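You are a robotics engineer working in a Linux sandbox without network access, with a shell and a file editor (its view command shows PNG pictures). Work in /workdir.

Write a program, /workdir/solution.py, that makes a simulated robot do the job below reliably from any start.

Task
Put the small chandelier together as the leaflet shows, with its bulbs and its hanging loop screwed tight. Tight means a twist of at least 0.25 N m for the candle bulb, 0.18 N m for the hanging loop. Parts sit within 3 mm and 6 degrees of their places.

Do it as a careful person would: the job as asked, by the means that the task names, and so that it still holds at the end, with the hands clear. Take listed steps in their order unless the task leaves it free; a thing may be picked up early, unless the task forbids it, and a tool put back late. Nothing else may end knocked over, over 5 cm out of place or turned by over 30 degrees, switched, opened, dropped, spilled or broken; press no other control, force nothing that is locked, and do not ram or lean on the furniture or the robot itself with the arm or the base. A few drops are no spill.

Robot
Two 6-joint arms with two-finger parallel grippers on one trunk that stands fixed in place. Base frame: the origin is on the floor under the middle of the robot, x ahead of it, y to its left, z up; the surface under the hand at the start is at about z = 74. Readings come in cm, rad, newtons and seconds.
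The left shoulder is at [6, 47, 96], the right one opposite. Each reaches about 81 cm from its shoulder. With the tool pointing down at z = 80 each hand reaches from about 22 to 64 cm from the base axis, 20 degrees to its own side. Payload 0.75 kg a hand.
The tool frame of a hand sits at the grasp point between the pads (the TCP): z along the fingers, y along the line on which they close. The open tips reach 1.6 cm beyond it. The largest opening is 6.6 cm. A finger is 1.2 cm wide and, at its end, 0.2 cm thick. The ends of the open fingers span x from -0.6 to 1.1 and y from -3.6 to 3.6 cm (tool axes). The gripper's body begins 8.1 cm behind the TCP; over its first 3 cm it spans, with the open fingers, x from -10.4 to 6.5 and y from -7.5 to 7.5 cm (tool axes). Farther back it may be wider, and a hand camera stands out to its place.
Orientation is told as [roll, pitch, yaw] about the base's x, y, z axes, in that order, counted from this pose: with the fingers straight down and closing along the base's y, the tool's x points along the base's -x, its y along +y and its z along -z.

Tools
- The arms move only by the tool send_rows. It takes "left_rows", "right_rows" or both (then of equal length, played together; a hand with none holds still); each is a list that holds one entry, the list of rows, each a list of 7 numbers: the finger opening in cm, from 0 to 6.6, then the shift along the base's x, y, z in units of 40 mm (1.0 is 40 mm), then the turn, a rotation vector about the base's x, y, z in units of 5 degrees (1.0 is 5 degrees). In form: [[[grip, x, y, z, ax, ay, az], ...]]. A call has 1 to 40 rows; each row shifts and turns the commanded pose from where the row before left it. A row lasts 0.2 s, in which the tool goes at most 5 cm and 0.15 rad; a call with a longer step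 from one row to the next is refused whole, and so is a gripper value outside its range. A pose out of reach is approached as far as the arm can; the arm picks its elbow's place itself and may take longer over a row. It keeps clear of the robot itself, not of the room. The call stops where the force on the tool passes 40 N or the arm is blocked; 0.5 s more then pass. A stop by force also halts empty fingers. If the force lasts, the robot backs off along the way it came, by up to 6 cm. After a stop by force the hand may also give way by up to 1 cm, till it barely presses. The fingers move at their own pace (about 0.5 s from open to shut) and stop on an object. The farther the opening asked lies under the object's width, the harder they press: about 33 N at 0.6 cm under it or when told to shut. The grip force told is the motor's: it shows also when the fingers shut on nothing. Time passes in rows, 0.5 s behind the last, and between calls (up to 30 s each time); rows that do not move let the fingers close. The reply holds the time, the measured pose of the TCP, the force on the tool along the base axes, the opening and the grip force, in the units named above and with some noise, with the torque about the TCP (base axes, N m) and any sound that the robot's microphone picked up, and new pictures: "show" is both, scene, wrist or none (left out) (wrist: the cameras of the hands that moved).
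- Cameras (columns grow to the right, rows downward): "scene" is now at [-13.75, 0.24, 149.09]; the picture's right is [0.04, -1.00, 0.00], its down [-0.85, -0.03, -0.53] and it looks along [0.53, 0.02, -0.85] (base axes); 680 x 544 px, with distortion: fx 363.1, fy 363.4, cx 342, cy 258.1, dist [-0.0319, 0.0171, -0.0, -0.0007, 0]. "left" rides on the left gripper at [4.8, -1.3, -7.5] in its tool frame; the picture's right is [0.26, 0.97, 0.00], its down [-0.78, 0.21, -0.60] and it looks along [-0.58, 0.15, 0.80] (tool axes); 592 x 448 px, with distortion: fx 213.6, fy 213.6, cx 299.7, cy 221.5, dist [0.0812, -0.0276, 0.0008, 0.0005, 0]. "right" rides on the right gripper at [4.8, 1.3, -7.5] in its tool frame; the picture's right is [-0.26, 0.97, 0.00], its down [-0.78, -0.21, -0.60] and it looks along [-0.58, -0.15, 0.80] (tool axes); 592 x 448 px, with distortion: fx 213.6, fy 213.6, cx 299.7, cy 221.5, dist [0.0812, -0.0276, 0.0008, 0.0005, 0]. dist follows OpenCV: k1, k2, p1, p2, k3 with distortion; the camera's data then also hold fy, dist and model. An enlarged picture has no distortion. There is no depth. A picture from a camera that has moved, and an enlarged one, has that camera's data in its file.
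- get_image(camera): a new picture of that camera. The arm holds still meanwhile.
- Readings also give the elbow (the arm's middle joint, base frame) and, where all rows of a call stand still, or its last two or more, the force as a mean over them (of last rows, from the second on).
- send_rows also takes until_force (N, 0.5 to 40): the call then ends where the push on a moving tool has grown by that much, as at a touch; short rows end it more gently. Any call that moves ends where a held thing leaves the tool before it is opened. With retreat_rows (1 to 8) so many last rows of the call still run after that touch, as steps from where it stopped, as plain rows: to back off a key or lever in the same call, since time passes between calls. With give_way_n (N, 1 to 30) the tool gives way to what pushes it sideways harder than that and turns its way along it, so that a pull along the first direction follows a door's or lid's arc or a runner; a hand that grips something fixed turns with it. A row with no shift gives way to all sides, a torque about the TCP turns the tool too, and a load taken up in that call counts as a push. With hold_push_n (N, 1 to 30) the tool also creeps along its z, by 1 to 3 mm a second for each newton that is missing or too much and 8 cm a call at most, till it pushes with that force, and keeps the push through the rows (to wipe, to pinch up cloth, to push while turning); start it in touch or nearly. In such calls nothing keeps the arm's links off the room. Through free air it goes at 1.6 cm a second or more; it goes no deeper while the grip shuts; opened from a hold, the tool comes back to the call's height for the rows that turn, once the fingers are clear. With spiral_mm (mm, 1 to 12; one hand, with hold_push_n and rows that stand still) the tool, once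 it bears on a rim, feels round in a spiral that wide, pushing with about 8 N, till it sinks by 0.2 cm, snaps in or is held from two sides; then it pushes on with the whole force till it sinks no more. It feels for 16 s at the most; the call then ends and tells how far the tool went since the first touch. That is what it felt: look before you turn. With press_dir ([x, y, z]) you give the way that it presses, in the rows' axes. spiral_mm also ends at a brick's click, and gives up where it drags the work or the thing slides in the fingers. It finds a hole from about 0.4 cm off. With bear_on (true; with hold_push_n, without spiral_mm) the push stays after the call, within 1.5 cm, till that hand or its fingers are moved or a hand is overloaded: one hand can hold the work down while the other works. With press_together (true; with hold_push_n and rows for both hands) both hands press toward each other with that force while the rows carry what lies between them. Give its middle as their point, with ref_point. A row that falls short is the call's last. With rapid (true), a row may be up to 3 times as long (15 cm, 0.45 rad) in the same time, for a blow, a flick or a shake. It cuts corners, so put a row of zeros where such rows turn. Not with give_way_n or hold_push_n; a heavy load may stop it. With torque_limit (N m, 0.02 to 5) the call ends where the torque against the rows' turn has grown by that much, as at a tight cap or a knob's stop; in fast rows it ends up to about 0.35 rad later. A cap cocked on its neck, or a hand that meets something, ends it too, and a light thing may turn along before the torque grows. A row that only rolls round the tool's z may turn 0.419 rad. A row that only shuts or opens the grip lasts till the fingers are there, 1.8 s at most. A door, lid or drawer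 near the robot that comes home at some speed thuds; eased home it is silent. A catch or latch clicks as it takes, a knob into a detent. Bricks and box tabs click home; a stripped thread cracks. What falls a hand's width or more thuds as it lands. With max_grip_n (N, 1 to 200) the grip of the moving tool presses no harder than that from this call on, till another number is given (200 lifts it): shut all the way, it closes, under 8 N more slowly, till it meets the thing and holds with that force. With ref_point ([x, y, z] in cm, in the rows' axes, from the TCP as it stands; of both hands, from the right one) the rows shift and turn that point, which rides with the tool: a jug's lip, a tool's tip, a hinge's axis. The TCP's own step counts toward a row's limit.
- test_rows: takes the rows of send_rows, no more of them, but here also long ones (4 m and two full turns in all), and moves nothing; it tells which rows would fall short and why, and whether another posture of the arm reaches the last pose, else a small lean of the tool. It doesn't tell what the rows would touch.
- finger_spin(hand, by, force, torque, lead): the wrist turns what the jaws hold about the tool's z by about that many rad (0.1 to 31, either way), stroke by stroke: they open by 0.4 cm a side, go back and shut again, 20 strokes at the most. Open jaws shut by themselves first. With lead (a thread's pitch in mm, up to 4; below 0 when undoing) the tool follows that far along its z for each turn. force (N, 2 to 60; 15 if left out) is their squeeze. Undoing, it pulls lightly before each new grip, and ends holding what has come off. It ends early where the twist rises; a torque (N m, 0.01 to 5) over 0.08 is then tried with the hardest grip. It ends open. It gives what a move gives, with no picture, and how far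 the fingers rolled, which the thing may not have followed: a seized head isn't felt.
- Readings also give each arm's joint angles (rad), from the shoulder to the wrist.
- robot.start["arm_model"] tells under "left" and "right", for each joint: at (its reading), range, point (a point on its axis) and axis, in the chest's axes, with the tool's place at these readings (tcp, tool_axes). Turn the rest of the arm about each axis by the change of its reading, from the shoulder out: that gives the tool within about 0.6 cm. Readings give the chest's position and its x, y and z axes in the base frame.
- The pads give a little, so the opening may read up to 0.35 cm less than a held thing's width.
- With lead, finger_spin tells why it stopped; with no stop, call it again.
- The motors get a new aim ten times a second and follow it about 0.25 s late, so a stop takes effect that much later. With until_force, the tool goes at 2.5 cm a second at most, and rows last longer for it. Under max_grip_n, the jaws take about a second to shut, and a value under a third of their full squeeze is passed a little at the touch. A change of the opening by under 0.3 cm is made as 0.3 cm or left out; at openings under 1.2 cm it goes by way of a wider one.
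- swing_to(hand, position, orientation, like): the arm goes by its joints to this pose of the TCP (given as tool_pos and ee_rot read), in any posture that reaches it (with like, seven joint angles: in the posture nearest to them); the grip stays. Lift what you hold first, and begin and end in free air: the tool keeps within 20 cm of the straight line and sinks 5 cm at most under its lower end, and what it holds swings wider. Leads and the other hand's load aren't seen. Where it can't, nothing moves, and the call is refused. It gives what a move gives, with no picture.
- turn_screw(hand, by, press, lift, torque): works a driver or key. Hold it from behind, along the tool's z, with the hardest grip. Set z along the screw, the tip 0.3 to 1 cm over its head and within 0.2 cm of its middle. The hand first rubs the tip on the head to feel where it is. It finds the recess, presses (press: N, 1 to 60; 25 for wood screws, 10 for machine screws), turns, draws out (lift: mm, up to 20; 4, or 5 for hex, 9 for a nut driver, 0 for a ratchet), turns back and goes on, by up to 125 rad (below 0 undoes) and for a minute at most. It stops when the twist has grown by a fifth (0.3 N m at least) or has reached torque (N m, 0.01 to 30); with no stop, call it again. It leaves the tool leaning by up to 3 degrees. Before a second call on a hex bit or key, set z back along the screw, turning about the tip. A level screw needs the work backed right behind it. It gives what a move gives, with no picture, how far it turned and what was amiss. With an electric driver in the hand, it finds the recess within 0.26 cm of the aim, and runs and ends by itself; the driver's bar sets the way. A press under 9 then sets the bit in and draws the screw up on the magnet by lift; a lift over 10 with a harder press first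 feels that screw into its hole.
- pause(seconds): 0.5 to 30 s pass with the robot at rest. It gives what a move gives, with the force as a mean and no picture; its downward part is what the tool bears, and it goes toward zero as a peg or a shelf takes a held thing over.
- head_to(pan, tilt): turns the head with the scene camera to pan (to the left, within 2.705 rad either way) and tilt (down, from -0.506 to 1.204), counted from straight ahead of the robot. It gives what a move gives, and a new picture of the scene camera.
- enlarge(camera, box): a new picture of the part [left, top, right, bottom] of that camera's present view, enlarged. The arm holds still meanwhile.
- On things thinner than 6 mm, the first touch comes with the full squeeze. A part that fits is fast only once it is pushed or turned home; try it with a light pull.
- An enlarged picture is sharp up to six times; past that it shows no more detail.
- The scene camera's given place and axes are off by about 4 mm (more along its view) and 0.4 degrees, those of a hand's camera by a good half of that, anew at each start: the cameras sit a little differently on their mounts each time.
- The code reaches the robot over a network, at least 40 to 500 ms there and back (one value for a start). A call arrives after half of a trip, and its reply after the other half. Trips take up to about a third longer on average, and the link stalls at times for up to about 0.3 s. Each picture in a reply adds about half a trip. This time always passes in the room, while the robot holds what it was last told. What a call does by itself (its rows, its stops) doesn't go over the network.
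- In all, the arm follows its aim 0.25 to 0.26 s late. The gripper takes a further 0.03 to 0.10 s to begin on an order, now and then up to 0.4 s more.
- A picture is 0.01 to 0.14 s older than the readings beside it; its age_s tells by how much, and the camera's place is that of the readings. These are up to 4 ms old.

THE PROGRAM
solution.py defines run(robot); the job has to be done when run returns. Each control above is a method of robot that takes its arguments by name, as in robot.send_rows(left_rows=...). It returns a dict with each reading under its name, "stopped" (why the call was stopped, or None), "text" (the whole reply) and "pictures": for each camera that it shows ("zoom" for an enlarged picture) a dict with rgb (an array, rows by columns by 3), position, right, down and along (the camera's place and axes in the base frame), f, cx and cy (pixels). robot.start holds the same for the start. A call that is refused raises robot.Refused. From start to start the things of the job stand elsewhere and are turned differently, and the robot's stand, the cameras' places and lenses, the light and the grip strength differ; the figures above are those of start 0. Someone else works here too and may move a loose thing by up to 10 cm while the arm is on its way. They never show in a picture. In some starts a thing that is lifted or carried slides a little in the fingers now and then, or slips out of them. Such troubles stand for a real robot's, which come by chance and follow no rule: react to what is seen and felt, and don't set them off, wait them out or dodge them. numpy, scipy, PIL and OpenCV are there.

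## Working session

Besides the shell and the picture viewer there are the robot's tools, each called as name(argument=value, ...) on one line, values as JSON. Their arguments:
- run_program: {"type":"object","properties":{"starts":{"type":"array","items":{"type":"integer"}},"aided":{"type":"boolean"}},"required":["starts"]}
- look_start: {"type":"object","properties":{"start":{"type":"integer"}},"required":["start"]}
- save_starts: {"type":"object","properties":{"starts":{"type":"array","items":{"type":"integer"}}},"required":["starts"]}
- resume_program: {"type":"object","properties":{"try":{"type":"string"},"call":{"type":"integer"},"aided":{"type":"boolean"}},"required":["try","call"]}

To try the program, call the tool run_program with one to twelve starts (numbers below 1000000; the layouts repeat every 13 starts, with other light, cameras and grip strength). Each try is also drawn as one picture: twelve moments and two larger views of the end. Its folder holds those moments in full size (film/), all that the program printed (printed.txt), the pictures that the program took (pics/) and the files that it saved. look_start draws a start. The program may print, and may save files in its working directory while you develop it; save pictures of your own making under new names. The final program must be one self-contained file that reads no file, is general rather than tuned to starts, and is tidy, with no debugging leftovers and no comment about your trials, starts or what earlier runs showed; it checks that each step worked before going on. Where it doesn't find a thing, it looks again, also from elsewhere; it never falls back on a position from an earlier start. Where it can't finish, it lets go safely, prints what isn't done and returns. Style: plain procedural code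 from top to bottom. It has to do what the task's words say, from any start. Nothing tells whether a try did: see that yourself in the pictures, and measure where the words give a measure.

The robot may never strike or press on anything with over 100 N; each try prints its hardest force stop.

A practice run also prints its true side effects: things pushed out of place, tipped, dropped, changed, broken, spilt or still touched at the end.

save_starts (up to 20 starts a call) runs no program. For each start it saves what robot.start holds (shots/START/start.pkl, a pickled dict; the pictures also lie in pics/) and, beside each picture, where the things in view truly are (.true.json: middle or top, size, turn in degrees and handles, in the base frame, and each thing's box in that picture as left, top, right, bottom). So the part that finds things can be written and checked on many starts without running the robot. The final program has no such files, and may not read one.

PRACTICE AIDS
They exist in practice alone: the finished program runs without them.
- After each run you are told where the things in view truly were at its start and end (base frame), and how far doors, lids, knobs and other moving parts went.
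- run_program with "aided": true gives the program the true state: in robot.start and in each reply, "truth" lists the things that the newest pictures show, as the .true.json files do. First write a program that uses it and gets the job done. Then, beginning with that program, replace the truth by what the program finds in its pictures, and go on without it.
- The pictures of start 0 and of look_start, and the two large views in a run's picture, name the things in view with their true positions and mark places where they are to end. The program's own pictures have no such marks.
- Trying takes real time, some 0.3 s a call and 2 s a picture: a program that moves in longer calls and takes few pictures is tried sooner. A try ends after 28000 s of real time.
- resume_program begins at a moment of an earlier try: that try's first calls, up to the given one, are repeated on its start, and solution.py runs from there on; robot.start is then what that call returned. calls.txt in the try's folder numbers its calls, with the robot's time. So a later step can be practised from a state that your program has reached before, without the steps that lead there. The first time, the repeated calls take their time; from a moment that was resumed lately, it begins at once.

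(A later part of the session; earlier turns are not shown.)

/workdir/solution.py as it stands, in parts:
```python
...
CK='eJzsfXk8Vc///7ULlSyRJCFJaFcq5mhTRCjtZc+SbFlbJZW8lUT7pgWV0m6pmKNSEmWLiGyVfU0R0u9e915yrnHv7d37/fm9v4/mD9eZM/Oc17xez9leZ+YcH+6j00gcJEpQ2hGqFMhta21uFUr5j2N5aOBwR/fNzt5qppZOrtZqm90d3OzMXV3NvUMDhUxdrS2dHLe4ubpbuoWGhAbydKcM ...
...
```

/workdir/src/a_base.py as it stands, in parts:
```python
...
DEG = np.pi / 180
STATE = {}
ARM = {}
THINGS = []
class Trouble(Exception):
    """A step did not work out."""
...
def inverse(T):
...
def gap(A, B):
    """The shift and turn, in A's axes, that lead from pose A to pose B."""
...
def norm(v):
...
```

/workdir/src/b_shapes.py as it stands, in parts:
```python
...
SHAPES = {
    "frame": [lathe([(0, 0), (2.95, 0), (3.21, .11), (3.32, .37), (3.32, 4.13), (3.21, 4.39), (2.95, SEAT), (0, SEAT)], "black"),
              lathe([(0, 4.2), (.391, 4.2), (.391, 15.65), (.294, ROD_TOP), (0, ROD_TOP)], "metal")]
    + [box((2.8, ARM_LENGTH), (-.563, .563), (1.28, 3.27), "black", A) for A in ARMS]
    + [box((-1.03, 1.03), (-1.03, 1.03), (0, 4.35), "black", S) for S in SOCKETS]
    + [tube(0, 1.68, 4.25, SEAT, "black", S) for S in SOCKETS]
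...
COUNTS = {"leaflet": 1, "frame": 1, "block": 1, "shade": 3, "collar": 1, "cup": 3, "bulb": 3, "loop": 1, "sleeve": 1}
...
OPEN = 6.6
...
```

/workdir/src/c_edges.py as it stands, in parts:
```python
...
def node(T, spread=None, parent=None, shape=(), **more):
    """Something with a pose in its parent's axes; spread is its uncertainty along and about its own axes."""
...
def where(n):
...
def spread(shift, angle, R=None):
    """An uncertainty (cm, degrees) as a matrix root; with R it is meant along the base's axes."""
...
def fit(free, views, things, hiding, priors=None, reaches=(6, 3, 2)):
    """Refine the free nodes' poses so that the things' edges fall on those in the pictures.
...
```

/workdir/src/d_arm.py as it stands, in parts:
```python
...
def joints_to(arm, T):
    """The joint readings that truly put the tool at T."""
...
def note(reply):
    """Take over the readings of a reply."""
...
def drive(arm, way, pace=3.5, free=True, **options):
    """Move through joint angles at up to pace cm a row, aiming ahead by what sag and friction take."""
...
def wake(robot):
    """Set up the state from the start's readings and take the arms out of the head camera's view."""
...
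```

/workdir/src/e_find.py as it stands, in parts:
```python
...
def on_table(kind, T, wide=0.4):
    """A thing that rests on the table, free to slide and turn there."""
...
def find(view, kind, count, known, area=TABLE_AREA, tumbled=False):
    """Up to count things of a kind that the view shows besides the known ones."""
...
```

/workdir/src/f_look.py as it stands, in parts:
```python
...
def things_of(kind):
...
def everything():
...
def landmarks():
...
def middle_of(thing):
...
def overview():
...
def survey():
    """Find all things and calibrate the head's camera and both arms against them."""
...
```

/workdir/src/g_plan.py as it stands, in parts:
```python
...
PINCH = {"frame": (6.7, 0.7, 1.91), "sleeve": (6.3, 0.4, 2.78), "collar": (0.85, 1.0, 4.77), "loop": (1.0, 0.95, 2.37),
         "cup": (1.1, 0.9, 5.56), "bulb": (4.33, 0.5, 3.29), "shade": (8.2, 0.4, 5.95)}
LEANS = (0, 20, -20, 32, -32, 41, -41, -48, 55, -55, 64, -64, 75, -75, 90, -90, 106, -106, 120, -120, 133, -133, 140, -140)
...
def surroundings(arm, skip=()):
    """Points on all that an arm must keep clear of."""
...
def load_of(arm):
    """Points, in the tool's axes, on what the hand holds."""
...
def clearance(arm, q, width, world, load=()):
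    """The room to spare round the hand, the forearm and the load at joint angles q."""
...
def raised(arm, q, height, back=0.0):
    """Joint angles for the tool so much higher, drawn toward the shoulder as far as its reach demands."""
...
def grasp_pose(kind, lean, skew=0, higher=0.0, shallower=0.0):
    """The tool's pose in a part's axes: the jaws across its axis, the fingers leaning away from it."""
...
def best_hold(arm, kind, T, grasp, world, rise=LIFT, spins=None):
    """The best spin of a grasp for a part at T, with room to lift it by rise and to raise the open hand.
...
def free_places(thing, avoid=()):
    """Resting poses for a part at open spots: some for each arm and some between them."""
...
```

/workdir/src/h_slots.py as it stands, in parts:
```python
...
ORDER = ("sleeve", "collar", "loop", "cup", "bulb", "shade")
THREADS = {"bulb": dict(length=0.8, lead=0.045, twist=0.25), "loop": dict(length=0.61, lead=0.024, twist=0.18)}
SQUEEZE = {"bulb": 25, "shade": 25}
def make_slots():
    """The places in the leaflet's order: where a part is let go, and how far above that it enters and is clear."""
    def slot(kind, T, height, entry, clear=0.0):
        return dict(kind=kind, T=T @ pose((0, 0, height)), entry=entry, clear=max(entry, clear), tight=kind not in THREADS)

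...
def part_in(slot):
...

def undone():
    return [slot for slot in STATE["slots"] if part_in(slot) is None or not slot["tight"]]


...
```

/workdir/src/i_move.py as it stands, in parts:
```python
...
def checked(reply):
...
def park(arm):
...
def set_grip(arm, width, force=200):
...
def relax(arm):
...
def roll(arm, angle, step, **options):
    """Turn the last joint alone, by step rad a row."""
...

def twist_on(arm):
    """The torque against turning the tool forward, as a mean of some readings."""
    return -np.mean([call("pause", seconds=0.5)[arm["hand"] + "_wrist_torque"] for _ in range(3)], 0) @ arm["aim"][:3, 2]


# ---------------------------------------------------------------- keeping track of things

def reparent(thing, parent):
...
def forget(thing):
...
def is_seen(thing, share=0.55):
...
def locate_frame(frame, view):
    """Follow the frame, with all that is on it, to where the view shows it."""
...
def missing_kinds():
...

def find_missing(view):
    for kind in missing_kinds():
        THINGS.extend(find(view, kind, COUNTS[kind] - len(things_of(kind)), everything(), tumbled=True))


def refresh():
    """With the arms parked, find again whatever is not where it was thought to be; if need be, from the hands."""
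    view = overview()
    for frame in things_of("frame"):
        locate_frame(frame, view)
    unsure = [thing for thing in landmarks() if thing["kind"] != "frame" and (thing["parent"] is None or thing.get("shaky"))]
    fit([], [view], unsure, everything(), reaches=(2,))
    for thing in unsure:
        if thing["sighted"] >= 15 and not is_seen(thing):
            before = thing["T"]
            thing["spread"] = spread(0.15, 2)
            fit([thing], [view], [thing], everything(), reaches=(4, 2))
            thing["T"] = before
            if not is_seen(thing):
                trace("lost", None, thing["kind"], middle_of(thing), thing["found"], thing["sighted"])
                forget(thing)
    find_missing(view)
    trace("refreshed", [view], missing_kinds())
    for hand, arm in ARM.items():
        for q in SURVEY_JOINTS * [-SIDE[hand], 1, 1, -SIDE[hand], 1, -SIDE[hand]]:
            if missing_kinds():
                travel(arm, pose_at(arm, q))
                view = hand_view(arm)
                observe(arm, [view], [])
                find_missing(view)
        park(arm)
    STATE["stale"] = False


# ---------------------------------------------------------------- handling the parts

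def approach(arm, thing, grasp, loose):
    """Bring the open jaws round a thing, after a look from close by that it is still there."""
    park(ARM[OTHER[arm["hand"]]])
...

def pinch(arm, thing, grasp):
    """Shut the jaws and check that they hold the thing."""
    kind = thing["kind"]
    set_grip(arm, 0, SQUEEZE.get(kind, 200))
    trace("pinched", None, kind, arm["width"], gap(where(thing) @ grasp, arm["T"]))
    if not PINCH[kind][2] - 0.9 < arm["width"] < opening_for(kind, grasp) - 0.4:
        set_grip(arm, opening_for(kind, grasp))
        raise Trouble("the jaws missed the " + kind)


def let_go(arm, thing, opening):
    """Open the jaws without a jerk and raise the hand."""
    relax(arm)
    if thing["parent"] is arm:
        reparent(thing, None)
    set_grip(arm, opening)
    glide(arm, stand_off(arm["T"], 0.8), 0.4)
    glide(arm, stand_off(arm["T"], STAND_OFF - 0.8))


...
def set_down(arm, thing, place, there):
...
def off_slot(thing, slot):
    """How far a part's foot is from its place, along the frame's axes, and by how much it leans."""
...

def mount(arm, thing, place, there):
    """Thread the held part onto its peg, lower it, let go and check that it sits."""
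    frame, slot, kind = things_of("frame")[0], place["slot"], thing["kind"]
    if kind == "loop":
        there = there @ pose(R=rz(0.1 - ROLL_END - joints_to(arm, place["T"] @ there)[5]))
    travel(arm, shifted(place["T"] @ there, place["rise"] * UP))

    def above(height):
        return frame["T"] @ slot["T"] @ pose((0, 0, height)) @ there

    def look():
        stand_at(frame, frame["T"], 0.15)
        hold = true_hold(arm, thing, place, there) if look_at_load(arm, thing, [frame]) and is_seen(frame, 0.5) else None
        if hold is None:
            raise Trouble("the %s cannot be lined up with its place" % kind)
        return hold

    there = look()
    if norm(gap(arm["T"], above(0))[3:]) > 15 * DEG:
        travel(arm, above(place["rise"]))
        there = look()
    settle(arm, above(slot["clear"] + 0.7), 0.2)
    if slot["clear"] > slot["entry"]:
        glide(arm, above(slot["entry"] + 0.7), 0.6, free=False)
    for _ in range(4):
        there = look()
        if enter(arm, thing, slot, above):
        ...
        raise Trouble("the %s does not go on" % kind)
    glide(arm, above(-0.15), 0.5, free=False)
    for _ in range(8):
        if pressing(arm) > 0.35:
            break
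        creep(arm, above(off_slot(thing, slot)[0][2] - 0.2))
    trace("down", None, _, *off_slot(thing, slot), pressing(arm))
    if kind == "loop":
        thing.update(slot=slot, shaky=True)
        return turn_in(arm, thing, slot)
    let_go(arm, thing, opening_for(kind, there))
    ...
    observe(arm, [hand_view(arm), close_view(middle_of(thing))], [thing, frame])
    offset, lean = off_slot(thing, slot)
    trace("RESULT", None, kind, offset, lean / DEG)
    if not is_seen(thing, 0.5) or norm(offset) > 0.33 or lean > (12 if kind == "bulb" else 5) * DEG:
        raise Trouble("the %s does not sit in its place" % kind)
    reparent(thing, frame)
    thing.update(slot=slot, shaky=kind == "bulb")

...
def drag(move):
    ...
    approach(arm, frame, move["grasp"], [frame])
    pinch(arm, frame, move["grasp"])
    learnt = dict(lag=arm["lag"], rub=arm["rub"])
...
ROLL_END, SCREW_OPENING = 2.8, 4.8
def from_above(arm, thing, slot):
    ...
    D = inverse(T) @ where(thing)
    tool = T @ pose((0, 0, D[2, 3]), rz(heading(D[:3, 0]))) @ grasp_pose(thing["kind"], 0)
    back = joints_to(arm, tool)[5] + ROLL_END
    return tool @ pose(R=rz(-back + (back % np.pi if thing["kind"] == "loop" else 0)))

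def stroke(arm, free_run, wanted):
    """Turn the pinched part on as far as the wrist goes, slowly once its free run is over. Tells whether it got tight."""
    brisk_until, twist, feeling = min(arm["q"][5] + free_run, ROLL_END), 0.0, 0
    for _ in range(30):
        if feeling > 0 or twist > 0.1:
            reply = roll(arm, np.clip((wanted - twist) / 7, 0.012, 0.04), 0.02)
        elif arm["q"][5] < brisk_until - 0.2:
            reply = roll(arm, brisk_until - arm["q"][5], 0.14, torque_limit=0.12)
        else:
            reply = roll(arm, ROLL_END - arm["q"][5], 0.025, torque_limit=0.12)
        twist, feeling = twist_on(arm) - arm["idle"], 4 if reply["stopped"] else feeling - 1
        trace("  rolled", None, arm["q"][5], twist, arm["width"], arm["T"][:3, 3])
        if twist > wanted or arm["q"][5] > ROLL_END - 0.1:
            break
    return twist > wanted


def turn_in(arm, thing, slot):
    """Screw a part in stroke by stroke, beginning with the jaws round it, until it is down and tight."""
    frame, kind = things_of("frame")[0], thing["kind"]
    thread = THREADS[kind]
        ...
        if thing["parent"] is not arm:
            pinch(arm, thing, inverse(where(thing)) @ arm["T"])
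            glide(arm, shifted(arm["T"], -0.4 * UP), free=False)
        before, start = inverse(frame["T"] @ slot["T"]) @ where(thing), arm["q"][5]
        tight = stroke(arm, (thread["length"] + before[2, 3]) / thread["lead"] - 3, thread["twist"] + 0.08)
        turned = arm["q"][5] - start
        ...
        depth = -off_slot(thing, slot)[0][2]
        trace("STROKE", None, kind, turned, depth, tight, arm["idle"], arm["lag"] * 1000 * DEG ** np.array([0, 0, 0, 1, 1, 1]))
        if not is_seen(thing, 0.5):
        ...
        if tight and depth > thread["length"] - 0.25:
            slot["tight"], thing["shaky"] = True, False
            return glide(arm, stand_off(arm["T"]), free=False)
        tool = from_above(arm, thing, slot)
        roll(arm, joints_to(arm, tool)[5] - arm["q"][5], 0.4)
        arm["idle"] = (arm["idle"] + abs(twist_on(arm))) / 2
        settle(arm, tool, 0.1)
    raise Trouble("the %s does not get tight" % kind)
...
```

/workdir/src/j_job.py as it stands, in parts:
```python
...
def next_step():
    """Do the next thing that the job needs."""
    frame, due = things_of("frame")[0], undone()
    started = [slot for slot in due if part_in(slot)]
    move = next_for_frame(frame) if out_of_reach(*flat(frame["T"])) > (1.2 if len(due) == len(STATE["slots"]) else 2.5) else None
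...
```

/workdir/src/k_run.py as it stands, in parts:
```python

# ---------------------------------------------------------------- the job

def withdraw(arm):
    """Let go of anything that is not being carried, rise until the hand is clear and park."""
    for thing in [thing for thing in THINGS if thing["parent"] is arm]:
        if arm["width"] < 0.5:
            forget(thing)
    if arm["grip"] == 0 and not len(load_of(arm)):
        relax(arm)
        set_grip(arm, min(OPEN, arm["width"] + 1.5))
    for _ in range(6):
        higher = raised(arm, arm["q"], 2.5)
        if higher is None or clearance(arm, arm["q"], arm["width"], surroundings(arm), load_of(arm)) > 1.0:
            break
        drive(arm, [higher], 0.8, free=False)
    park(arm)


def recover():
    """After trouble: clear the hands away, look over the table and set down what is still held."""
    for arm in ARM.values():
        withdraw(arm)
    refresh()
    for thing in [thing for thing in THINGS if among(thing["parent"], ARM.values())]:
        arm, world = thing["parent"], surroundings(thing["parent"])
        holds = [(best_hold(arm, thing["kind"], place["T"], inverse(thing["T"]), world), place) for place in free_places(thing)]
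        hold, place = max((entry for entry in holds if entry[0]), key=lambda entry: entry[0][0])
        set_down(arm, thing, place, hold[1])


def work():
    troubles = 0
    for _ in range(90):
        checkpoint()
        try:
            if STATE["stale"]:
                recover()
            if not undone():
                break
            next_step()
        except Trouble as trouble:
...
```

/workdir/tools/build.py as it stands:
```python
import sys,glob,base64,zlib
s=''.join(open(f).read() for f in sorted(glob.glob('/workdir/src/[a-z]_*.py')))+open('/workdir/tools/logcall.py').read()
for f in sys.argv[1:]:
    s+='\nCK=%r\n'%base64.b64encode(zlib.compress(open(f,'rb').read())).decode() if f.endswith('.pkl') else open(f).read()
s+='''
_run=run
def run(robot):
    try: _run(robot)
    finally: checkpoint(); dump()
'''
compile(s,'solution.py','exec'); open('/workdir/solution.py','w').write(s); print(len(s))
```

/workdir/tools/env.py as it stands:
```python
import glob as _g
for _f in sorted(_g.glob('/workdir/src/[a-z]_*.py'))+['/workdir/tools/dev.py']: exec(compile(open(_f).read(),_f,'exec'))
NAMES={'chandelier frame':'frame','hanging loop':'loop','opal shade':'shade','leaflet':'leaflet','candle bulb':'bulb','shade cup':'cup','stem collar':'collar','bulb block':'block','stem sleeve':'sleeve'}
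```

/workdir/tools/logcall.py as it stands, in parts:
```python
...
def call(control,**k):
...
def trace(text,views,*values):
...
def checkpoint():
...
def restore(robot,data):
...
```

```bash
cd /workdir && python - <<'E'
p='/workdir/src/g_plan.py'; s=open(p).read()
s=s.replace('''"shade": (8.2, 0.4, 5.95)}''','''"shade": (8.2, 0.4, 5.95), "ring": (4.71, 0.05, 0.64)}''')
open(p,'w').write(s)
p='/workdir/src/h_slots.py'; s=open(p).read()
s=s.replace('''THREADS = {"bulb": dict(length=0.8, lead=0.045, twist=0.25), "loop": dict(length=0.61, lead=0.024, twist=0.18)}''',
'''THREADS = {"bulb": dict(length=0.9, lead=0.04, twist=0.25, handle="bulb"),
           "loop": dict(length=0.6, lead=0.021, twist=0.18, handle="ring")}''')
open(p,'w').write(s)
p='/workdir/src/i_move.py'; s=open(p).read()
a=s.index('def twist_on('); b=s.index('# ---------------------------------------------------------------- keeping track')
s=s[:a]+'''def twist_in(arm, reply):
    """The torque against turning the tool forward."""
    return -arm["aim"][:3, 2] @ reply[arm["hand"] + "_wrist_torque"]


'''+s[b:]
a=s.index('def pinch('); b=s.index('def let_go(')
s=s[:a]+'''def pinch(arm, kind):
    """Shut the jaws and check that they hold such a thing."""
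    opening, width = arm["grip"], PINCH[kind][2]
    set_grip(arm, 0, SQUEEZE.get(kind, 200))
    trace("pinched", None, kind, arm["width"]) if not width - 0.4 < arm["width"] < width else 0
    if not max(width - 0.9, 0.4 * width) < arm["width"] < opening - 0.4:
        set_grip(arm, opening)
        raise Trouble("the jaws missed the " + kind)


'''+s[b:]
s=s.replace('''    pinch(arm, thing, grasp)
''','''    pinch(arm, thing["kind"])
''').replace('''pinch(arm, frame, move["grasp"])''','''pinch(arm, "frame")''').replace('''pinch(arm, thing, inverse(where(thing)) @ arm["T"])''','''pinch(arm, thread["handle"])''')
s=s.replace('''@ grasp_pose(thing["kind"], 0)
    back''','''@ grasp_pose(THREADS[thing["kind"]]["handle"], 0)
    back''')
a=s.index('def stroke('); b=s.index('def turn_in(')
s=s[:a]+'''def stroke(arm, free_run, wanted):
    """Turn the pinched part on as far as the wrist goes, slowly once its free run is over. Tells whether it got tight."""
    brisk_until, twist, feeling = min(arm["q"][5] + free_run, ROLL_END), 0.0, 0
    for _ in range(25):
        if feeling > 0 or twist > 0.12:
            reply = roll(arm, np.clip((wanted - twist) / 3, 0.015, 0.05), 0.03, max_grip_n=200)
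        elif arm["q"][5] < brisk_until - 0.3:
            reply = roll(arm, brisk_until - arm["q"][5], 0.2, torque_limit=0.15)
        else:
            reply = roll(arm, ROLL_END - arm["q"][5], 0.07, torque_limit=0.12)
        twist, feeling = twist_in(arm, reply) - arm["idle"], 4 if reply["stopped"] else feeling - 1
        if twist > wanted:
            twist = np.mean([twist_in(arm, call("pause", seconds=0.5)) for _ in range(2)]) - arm["idle"]
        trace("  rolled", None, arm["q"][5], twist, arm["width"]) if twist > 0.1 else 0
        if twist > wanted or arm["q"][5] > ROLL_END - 0.2:
            break
    return twist > wanted


'''+s[b:]
s=s.replace('''thread["twist"] + 0.08)''','''thread["twist"] + 0.09)''')
s=s.replace('''        roll(arm, joints_to(arm, tool)[5] - arm["q"][5], 0.4)
        arm["idle"] = (arm["idle"] + abs(twist_on(arm))) / 2
''','''        reply = roll(arm, joints_to(arm, tool)[5] - arm["q"][5], 0.4)
        checked(reply)
        arm["idle"] = max(0.035, 0.7 * arm["idle"] - 0.3 * twist_in(arm, reply))
''')
s=s.replace(''', tight, arm["idle"], arm["lag"] * 1000 * DEG ** np.array([0, 0, 0, 1, 1, 1]))''',''', tight, arm["idle"])''')
a=s.index('    unsure = [thing for thing in landmarks() if thing["kind"] != "frame" and'); b=s.index('    find_missing(view)\n    trace("refreshed"')
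s=s[:a]+'''    fit([], [view], landmarks(), everything(), reaches=(2,))
    for thing in landmarks():
        if thing["kind"] != "frame" and thing["sighted"] >= 15 and not is_seen(thing):
            before, thing["spread"] = thing["T"], spread(0.15, 2)
            fit([thing], [view], [thing], everything(), reaches=(4, 2))
            thing["T"] = before
            if not is_seen(thing) and (thing["parent"] is None or thing.get("shaky")):
                trace("lost", None, thing["kind"], middle_of(thing), thing["found"], thing["sighted"])
                forget(thing)
'''+s[b:]
open(p,'w').write(s)
E
sed -n 60,152p src/e_find.py
```

```text
def probes(kind):
    """A few points well within a kind's outline, by the colour that should show there."""
    found = {}
    for s in SHAPES[kind]:
        if s["colour"] != "wood":
            points = skin([s], 3.0 if kind == "leaflet" else 0.8)
            found.setdefault(s["colour"], []).append(points + 0.15 * (points.mean(0) - points))
    found = {colour: np.vstack(points) for colour, points in found.items()}
    if kind == "leaflet":
        found["white"] = found["white"][found["white"][:, 2] < 8]
    share = 48 / sum(len(points) for points in found.values())
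    return {colour: np.random.default_rng(0).permutation(points)[:int(len(points) * share) + 1] for colour, points in found.items()}


PROBES = {kind: probes(kind) for kind in SHAPES}


def is_round(kind, T):
    return kind in ("sleeve", "collar", "cup", "bulb", "shade") and abs(T[2, 2]) > 0.99


def on_table(kind, T, wide=0.4):
    """A thing that rests on the table, free to slide and turn there."""
    play = spread([wide, wide, 0.02], [0.2, 0.2, 0.1 if is_round(kind, T) else 25 * wide], T)
    return node(T, play, None, SHAPES[kind], kind=kind, level=True)


def guesses(view, kind, rests, covered, area, count):
    """The most likely poses for a kind of thing in the uncovered part of a view, by its colours and then its edges."""
    maps = {colour: np.where(covered, 0.3, colour_maps(view)[colour]) for colour in PROBES[kind]}
    step, turns = {"leaflet": (1.0, np.arange(-15, 16, 3)), "frame": (0.8, np.arange(0, 120, 5)),
                   "block": (0.4, np.arange(0, 180, 4))}.get(kind, (0.4, np.arange(0, 360, 15)))
    spots = np.stack(np.meshgrid(*[np.arange(a, b, step) for a, b in area.T], 0.0), -1).reshape(-1, 3)
    main = max(PROBES[kind], key=lambda colour: len(PROBES[kind][colour]))
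    near = cv2.blur(np.where(covered, 0, maps[main]).astype(np.float32), (15, 15))
    spots = spots[pixel_values(near, project(view, spots + UP * apply(rests[0], PROBES[kind][main].mean(0))[2])) > 0.1]
    if not len(spots):
        return []
    turned = [pose(R=rz(a * DEG)) @ T for T in rests for a in ([0] if is_round(kind, T) else turns)]
    turned = [shifted(T, -apply(T, PROBES[kind][main].mean(0)) * [1, 1, 0]) for T in turned]
    tint = np.array([np.hstack([pixel_values(maps[colour], project(view, spots[:, None] + apply(T, points)))
                                for colour, points in PROBES[kind].items()]).mean(1) for T in turned])
    likely = tint >= np.maximum(0.5 * tint.max(), np.sort(tint, 1)[:, -min(len(spots), 700), None])
    cells, found = np.round(spots / 10) @ [1, 100, 0], []
    for k, T in enumerate(turned):
        for cell in np.unique(cells[likely[k]]):
            group = np.flatnonzero(likely[k] & (cells == cell))
            middle = spots[group].mean(0)
            thing = on_table(kind, shifted(T, middle))
            points, tangents = expected_edges(view, thing, solids_of([thing]))
            if len(points) > 5:
                pixels = project(view, apply(T, points) + spots[group, None])
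                match = edge_match(view, 2 if step < 0.5 else 4, pixels, edge_pixels(view, thing, points, tangents)[1])
                score = tint[k, group] + 2 * np.where(pixel_values(covered, pixels), 0.1, match).mean(1)
                found += [(score[i], shifted(T, spots[group[i]]), spots[group[i]]) for i in np.argsort(-score)[:30]]
    chosen = []
    for _, T, spot in sorted(found, key=lambda entry: -entry[0]):
        if all(norm(spot - other) > 2.5 or T[:3, 2] @ U[:3, 2] < 0.5 or abs(T[2, 2] - U[2, 2]) > 0.1 for U, other in chosen):
            chosen.append((T, spot))
            if len(chosen) == count:
                break
    return [T for T, _ in chosen]


def likeness(view, thing, others):
    """From 0 to 1: how well the view's colours agree with the thing where it is unhidden, and how much of it is."""
    eye, solids, values, count = where(view["eye"])[:3, 3], solids_of(others), [], 0
    for colour, points in PROBES[thing["kind"]].items():
        points, count = apply(where(thing), points), count + len(points)
        points = points[inside(view, project(view, points)) & (cast(solids, eye, points - eye)[0] > 1)]
        values += list(pixel_values(colour_maps(view)[colour], project(view, points)))
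    return (np.mean(values) if values else 0.0), len(values) / count


def find(view, kind, count, known, area=TABLE_AREA, tumbled=False):
    """Up to count things of a kind that the view shows besides the known ones."""
    covered, rated = silhouettes(view, known, 1), []
    for T in guesses(view, kind, RESTS[kind] + TUMBLED.get(kind, []) * tumbled, covered, area, 4 * count + 3):
        thing = on_table(kind, T, 1.0 if kind == "leaflet" else 0.4)
        fit([thing], [view], [thing], known + [thing], reaches=(8, 4, 2))
        rated.append(thing)
    found = []
    while rated and len(found) < count:
        covered = silhouettes(view, known + found, 0)
        for thing in rated:
            fit([], [view], [thing], known + found + [thing], reaches=(2,))
            fresh = 1 - pixel_values(covered, project(view, apply(thing["T"], np.vstack(list(PROBES[kind].values()))))).mean()
            thing["merit"] = thing["found"] / (thing["sighted"] + 6) * likeness(view, thing, known + found)[0] ** 0.5 * min(1, 4 * fresh)
        rated.sort(key=lambda thing: thing["merit"])
        if rated[-1]["merit"] < (0.3 if kind in ("leaflet", "frame", "block") else 0.45):
            break
        found.append(rated.pop())
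    return found
```

```bash
cd /workdir && python - <<'E'
p='/workdir/src/h_slots.py'; s=open(p).read()
s=s.replace(", clear=max(entry, clear), tight=kind not in THREADS)",", clear=max(entry, clear))")
s=s.replace('''def undone():
    return [slot for slot in STATE["slots"] if part_in(slot) is None or not slot["tight"]]
''','''def is_slack(thing):
    return thing["kind"] in THREADS and not thing.get("tight")


def undone():
    return [slot for slot in STATE["slots"] if part_in(slot) is None or is_slack(part_in(slot))]
''')
s+='''

def held_by(arm):
    return next((thing for thing in THINGS if thing["parent"] is arm), None)
'''
open(p,'w').write(s)
p='/workdir/src/i_move.py'; s=open(p).read()
s=s.replace('thing.update(slot=slot, shaky=True)','thing["slot"] = slot').replace('thing.update(slot=slot, shaky=kind == "bulb")','thing["slot"] = slot')
s=s.replace('slot["tight"], thing["shaky"] = True, False','thing["tight"] = True')
a=s.index('def find_missing('); b=s.index('    trace("refreshed"')
s=s[:a]+'''def find_missing(view):
    """Look for what is missing on the table, and in the places on the frame where a part may have dropped in."""
    for kind in missing_kinds():
        THINGS.extend(find(view, kind, COUNTS[kind] - len(things_of(kind)), everything(), tumbled=True))
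    for slot in STATE["slots"]:
        if slot.get("begun") and part_in(slot) is None and slot["kind"] in missing_kinds():
            thing = node(slot["T"], spread(0.1, [3, 3, 0.1]), things_of("frame")[0], SHAPES[slot["kind"]], kind=slot["kind"], slot=slot)
            fit([thing], [view], [thing], everything() + [thing], reaches=(4, 2))
            if is_seen(thing, 0.7) and sits_well(thing, slot):
                THINGS.append(thing)


def is_gone(thing, view):
    """Whether the view clearly does not show the thing where it is thought to be."""
    before, thing["spread"] = thing["T"], spread(0.15, 2)
    fit([thing], [view], [thing], everything(), reaches=(4, 2))
    thing["T"] = before
    if thing.get("level"):
        thing["spread"] = on_table(thing["kind"], before)["spread"]
    return thing["sighted"] >= 15 and not is_seen(thing)


def refresh():
    """With the arms parked, find again whatever is not where it was thought to be; if need be, from the hands."""
    view = overview()
    for frame in things_of("frame"):
        locate_frame(frame, view)
    for thing in landmarks():
        if thing["kind"] != "frame" and (thing["parent"] is None or ("slot" in thing and is_slack(thing))) and is_gone(thing, view):
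            trace("lost", None, thing["kind"], middle_of(thing), thing["found"], thing["sighted"])
            forget(thing)
    find_missing(view)
    for thing in [thing for thing in THINGS if "slot" in thing and is_gone(thing, view)]:
        trace("unseen", None, thing["kind"], middle_of(thing), thing["found"], thing["sighted"])
        for fallen in find(view, thing["kind"], 1, everything(), tumbled=True):
            forget(thing)
            THINGS.append(fallen)
'''+s[b:]
s=s.replace('''def mount(arm''','''def sits_well(thing, slot):
    offset, lean = off_slot(thing, slot)
    return norm(offset) < 0.33 and lean < (12 if is_slack(thing) else 5.5) * DEG


def mount(arm''')
s=s.replace('''    offset, lean = off_slot(thing, slot)
    trace("RESULT", None, kind, offset, lean / DEG)
    if not is_seen(thing, 0.5) or norm(offset) > 0.33 or lean > (12 if kind == "bulb" else 5) * DEG:''','''    trace("RESULT", None, kind, off_slot(thing, slot)[0], off_slot(thing, slot)[1] / DEG)
    if not is_seen(thing, 0.5) or not sits_well(thing, slot):''')
s=s.replace('''    there = look()
    if norm(gap(arm["T"], above(0))''','''    slot["begun"], there = True, look()
    if norm(gap(arm["T"], above(0))''')
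s=s.replace('''    pinch(arm, thing["kind"])
    reparent''','''    pinch(arm, thing["kind"])
    thing["came_from"] = (dict(T=where(thing)), grasp)
    reparent''')
open(p,'w').write(s)
p='/workdir/src/k_run.py'
open(p,'w').write('''

# ---------------------------------------------------------------- the job

MAX_STEPS, MAX_TROUBLES = 90, 12


def withdraw(arm):
    """Let go of anything that is not being carried, rise until the hand is clear and park."""
    if arm["grip"] == 0:
        relax(arm)
        set_grip(arm, 0, 25)
        if held_by(arm) and arm["width"] < 0.25:
            forget(held_by(arm))
        if held_by(arm) and "slot" in held_by(arm):
            reparent(held_by(arm), things_of("frame")[0])
        if not held_by(arm):
            set_grip(arm, min(OPEN, arm["width"] + 1.5))
    for _ in range(6):
        higher = raised(arm, arm["q"], 2.5)
        if higher is None or clearance(arm, arm["q"], arm["width"], surroundings(arm), load_of(arm)) > 1.0:
            break
        drive(arm, [higher], 0.8, free=False)
    park(arm)


def recover():
    """Clear the hands away, look over the table and set down what is still held."""
    for arm in sorted(ARM.values(), key=lambda arm: abs(arm["T"][1, 3])):
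        withdraw(arm)
    refresh()
    for arm in filter(held_by, ARM.values()):
        thing, world = held_by(arm), surroundings(arm)
        holds = [(best_hold(arm, thing["kind"], place["T"], inverse(thing["T"]), world), place) for place in free_places(thing)]
        rated = [(hold[0], place, hold[1]) for hold, place in holds if hold]
        set_down(arm, thing, *max(rated, key=lambda entry: entry[0], default=(0, *thing["came_from"]))[1:])


def work():
    """Go on step by step, with a fresh look after any trouble and at the end."""
    troubles = 0
    for step in range(MAX_STEPS + 3):
        checkpoint()
        giving_up = step >= MAX_STEPS or troubles > MAX_TROUBLES
        try:
            if STATE["stale"] or giving_up or not undone():
                recover()
            if giving_up or not undone():
                for arm in ARM.values():
                    park(arm)
                return
            next_step()
        except Trouble as trouble:
            print("Trouble:", trouble)
            troubles, STATE["stale"] = troubles + 1, True
            if troubles > MAX_TROUBLES + 3:
                return


def run(robot):
    wake(robot)
    survey()
    STATE.update(slots=make_slots(), stale=bool(missing_kinds()))
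    work()
    print("Not done: " + ", ".join(slot["kind"] for slot in undone()) if undone() else "The chandelier is together.")
''')
p='/workdir/src/j_job.py'; s=open(p).read()
s=s.replace('''    frame, due = things_of("frame")[0], undone()
''','''    if not things_of("frame"):
        raise Trouble("the frame is not in sight")
    frame, due = things_of("frame")[0], undone()
''')
open(p,'w').write(s)
E
cat > tmp/res.py <<'E'
MAX_TROUBLES=2
def run(robot):
    restore(robot,CK); note(robot.start)
    for s,n in zip(STATE['slots'],make_slots()): s.update(n)
    work()
    print("Not done:",[slot["kind"] for slot in undone()])
E
echo "MAX_TROUBLES=5" > tmp/full.py; cat tmp/plansim.py
```

```text
exec(open('tools/env.py').read())
OUT=[]
def lean_of(g): return int(round(np.arctan2(g[2,0],-g[2,2])/DEG))
def hop(arm,T,width,skip=()):
    q=joints_to(arm,T); arm['width']=width; w=route(arm,arm['q'],q,width,surroundings(arm,skip),load_of(arm))
    if w is None: OUT.append('NOROUTE')
    arm['q']=q; arm['T']=pose_at(arm,q); arm['shape']=arm_shape(arm['hand'],q,width)
def carry(m):
    thing,arm,grasp,place,there=[m[k] for k in('thing','arm','grasp','place','there')]
    o=ARM[OTHER[arm['hand']]]
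    if travel_length(o['q'],joints_for(o['hand'],PARKED[o['hand']]))>5: hop(o,PARKED[o['hand']],OPEN)
    k=thing['kind']; W=surroundings(arm,[thing]); a=where(thing)@grasp; b=place['T']@there; op=opening_for(k,grasp)
    c=[clearance(arm,joints_to(arm,T),op,W) for T in (a,b)]; Q=np.array([joints_to(arm,T) for T in(a,b,shifted(b,place.get('rise',1.5)*UP))]).min(0)
    OUT.append('%s%s%d%s%s%s%s%s'%(k[:2],arm['hand'][0].upper(),lean_of(grasp),'' if 'slot' in place else '>%d,%d'%tuple(place['T'][:2,3]),'[c%.1f,%.1f]'%tuple(c) if min(c)<.3 else '','[e%.2f]'%Q[2] if Q[2]<.6 else '','[w%.2f]'%Q[4] if Q[4]<.3 else '','[SKEW%.1f]'%grasp[2,1] if abs(grasp[2,1])>.1 else ''))
    hop(arm,stand_off(a),op); arm['q']=joints_to(arm,shifted(a,LIFT*UP)); arm['T']=pose_at(arm,arm['q']); thing.update(parent=arm,T=inverse(grasp))
    hop(arm,shifted(b,place.get('rise',LIFT)*UP),PINCH[k][2]); thing.update(parent=None,T=place['T'],slot=place.get('slot'))
    arm['q']=joints_to(arm,stand_off(b)); arm['T']=pose_at(arm,arm['q'])
def drag(m):
    m['thing']['T']=m['place']['T']; hub,yaw=flat(m['place']['T']); OUT.append('DRAG%s%d(%.0f,%.0f,%.0f)'%(m['arm']['hand'][0].upper(),lean_of(m['tools'][0]),hub.real,hub.imag,wrap(3*(yaw-np.pi))/3/DEG))
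def screw_home(slot): slot['tight']=True
for n in sys.argv[1:]:
    THINGS[:]=[on_table(k,T) for k,T in pickle.load(open('tmp/lay%s.pkl'%n,'rb'))]; OUT.clear(); t0=time.time()
    for h in HANDS:
        q=joints_for(h,PARKED[h]); ARM[h]=node(PARKED[h],None,None,arm_shape(h,q,OPEN),hand=h,q=q,error=np.zeros(18),drift=np.zeros(6),width=OPEN)
    STATE['slots']=make_slots()
    try:
        while len(OUT)<34 and undone(): next_step()
    except Trouble as e: OUT.append('TROUBLE '+str(e))
    print(n,'%.0fs'%(time.time()-t0),len(OUT),' '.join(OUT),flush=True)
```

```bash
cd /workdir && sed -i "s/^def screw_home(slot): slot\['tight'\]=True/def screw_home(slot): part_in(slot)['tight']=True/" tmp/plansim.py && export OMP_NUM_THREADS=1 && ls tmp/lay*.pkl | tr '\n' ' ' && (timeout 500 python tmp/plansim.py 104 105 107 108 2>&1 | tail -5); python tools/build.py tmp/full.py
```

```text
tmp/lay0.pkl tmp/lay1.pkl tmp/lay10.pkl tmp/lay11.pkl tmp/lay12.pkl tmp/lay2.pkl tmp/lay3.pkl tmp/lay4.pkl tmp/lay5.pkl tmp/lay6.pkl tmp/lay7.pkl tmp/lay8.pkl tmp/lay9.pkl Traceback (most recent call last):
  File "/workdir/tmp/plansim.py", line 22, in <module>
    THINGS[:]=[on_table(k,T) for k,T in pickle.load(open('tmp/lay%s.pkl'%n,'rb'))]; OUT.clear(); t0=time.time()
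                                                    ~~~~^^^^^^^^^^^^^^^^^^^^^^^^
FileNotFoundError: [Errno 2] No such file or directory: 'tmp/lay104.pkl'
98551
```

```bash
cd /workdir && export OMP_NUM_THREADS=1 && (timeout 560 python tmp/plansim.py 0 1 2 3 4 5 6 > tmp/ps1.txt 2>&1 & timeout 560 python tmp/plansim.py 7 8 9 10 11 12 > tmp/ps2.txt 2>&1; wait); cat tmp/ps1.txt tmp/ps2.txt
```

```text
0 37s 18 buR-75>28,-14 cuL0>38,20 DRAGL0(36,5,-18) slR-20 coR20 loR-64>26,-2[c0.2,0.5] loL0 cuL-20 cuL0 cuL0 buR-75>28,-13 buL55 buR41 buR106>41,-33[c0.2,3.0] buR-32 shL-32 shL0 shL55
1 33s 17 DRAGL0(43,22,-35) slL0 coR0>26,-4 coL0 loR64>26,8 loL0 cuL0 cuL0 cuL20 buR-75>39,-4 buL41 buR-75>25,-4 buL41 buR55 shL0 shL0 shL41
2 38s 16 DRAGR30(35,2,3) buR83>42,-52[SKEW0.9] slR20 coR20 loR64>26,-8 loL0 cuL-20 cuL20 cuL41 buR75>30,-12 buL64 buR-32 buR-41 shL-32 shL0 shL41
3 23s 18 buL75>39,43 buR-75>22,-6 buL106>58,46 DRAGL30(36,5,-18) slR20 coR20 loR64>52,2[c0.2,1.2] loR32>46,4 loL0 cuL-20 cuL0 cuL-32[c0.9,0.1] buL-32 buL55 buR64 shL-32 shL0 shL20
4 27s 17 shL0>26,16 DRAGL0(44,20,-38) buL-110>46,48[SKEW-0.4] slL0 coR20>26,4 coL0 loR64>26,4 loL0 cuL0 cuL0 cuL0 buL64 buL64 buR-41 shL20 shL0 shL41
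5 17s 15 buL-32>23,-12 slL41 coR41 loR64>26,0 loL0 cuL0 cuL-32 cuL41 buL41 buR64[c2.9,0.3][w0.22] buR106>31,-7 buR-32 shL20 shL0 shL0
6 22s 16 shR0>42,-50 DRAGL30(35,2,3) slR20 coR20 loR64>28,-6 loL0 cuL-20[e0.58] cuL0 cuL41 buL75 buR-32 buR106>54,-38 buR-32 shR0 shL0 shL41
7 20s 17 DRAGL0(33,10,-44) buL-120>51,52[c0.1,1.5] slL-20 coL0 loR-106>26,-12 loR64>40,4 loL0 cuL20 cuL-41 shL0>40,4 cuL32 buL41 buR64 buR-41 shL20 shL0 shL41
8 21s 15 DRAGR30(35,2,10) buL28>48,55[SKEW0.6] slR20 coR20 loR-64>26,16[w0.24] loL0 cuL20[e0.52] cuL0 cuL-20 buL41 buR41 buR75 shL-32 shL0 shL20
9 45s 16 cuR0>30,-18 DRAGL45(35,2,7) buR82>45,-44[SKEW0.7] slR-55 coR20 loR-64>28,-6 loL0 cuR0 cuL0 cuL41[c0.3,1.6] buR-32 buR-32 buR55 shL-32 shL0 shL41
10 26s 18 loR64>26,14 cuR0>26,4 DRAGR0(40,-10,-11) DRAGL30(36,-7,20) slR0 coR0 loR32>30,-16 loR0 cuR0 cuL20 cuL0 buR41 buR-32 buR-32 shL0>26,2 shR0 shL41 shL41
11 22s 16 DRAGL30(38,7,-22) slR32 coR32 loR-106>34,-8 loR64>26,-2 loL0 cuL-20 cuL0 cuL0 buR75>34,-16 buL41 buR-48 buR-64 shL32 shL20 shL41
12 16s 16 DRAGL45(45,28,-43) shL41>26,12 slL-41 coR20>28,-2 coL0 loR64>26,-8[w0.29] loL0 cuL0 cuL0 cuL32 buL55 buL55 buR64 shL0 shL0 shL0
```

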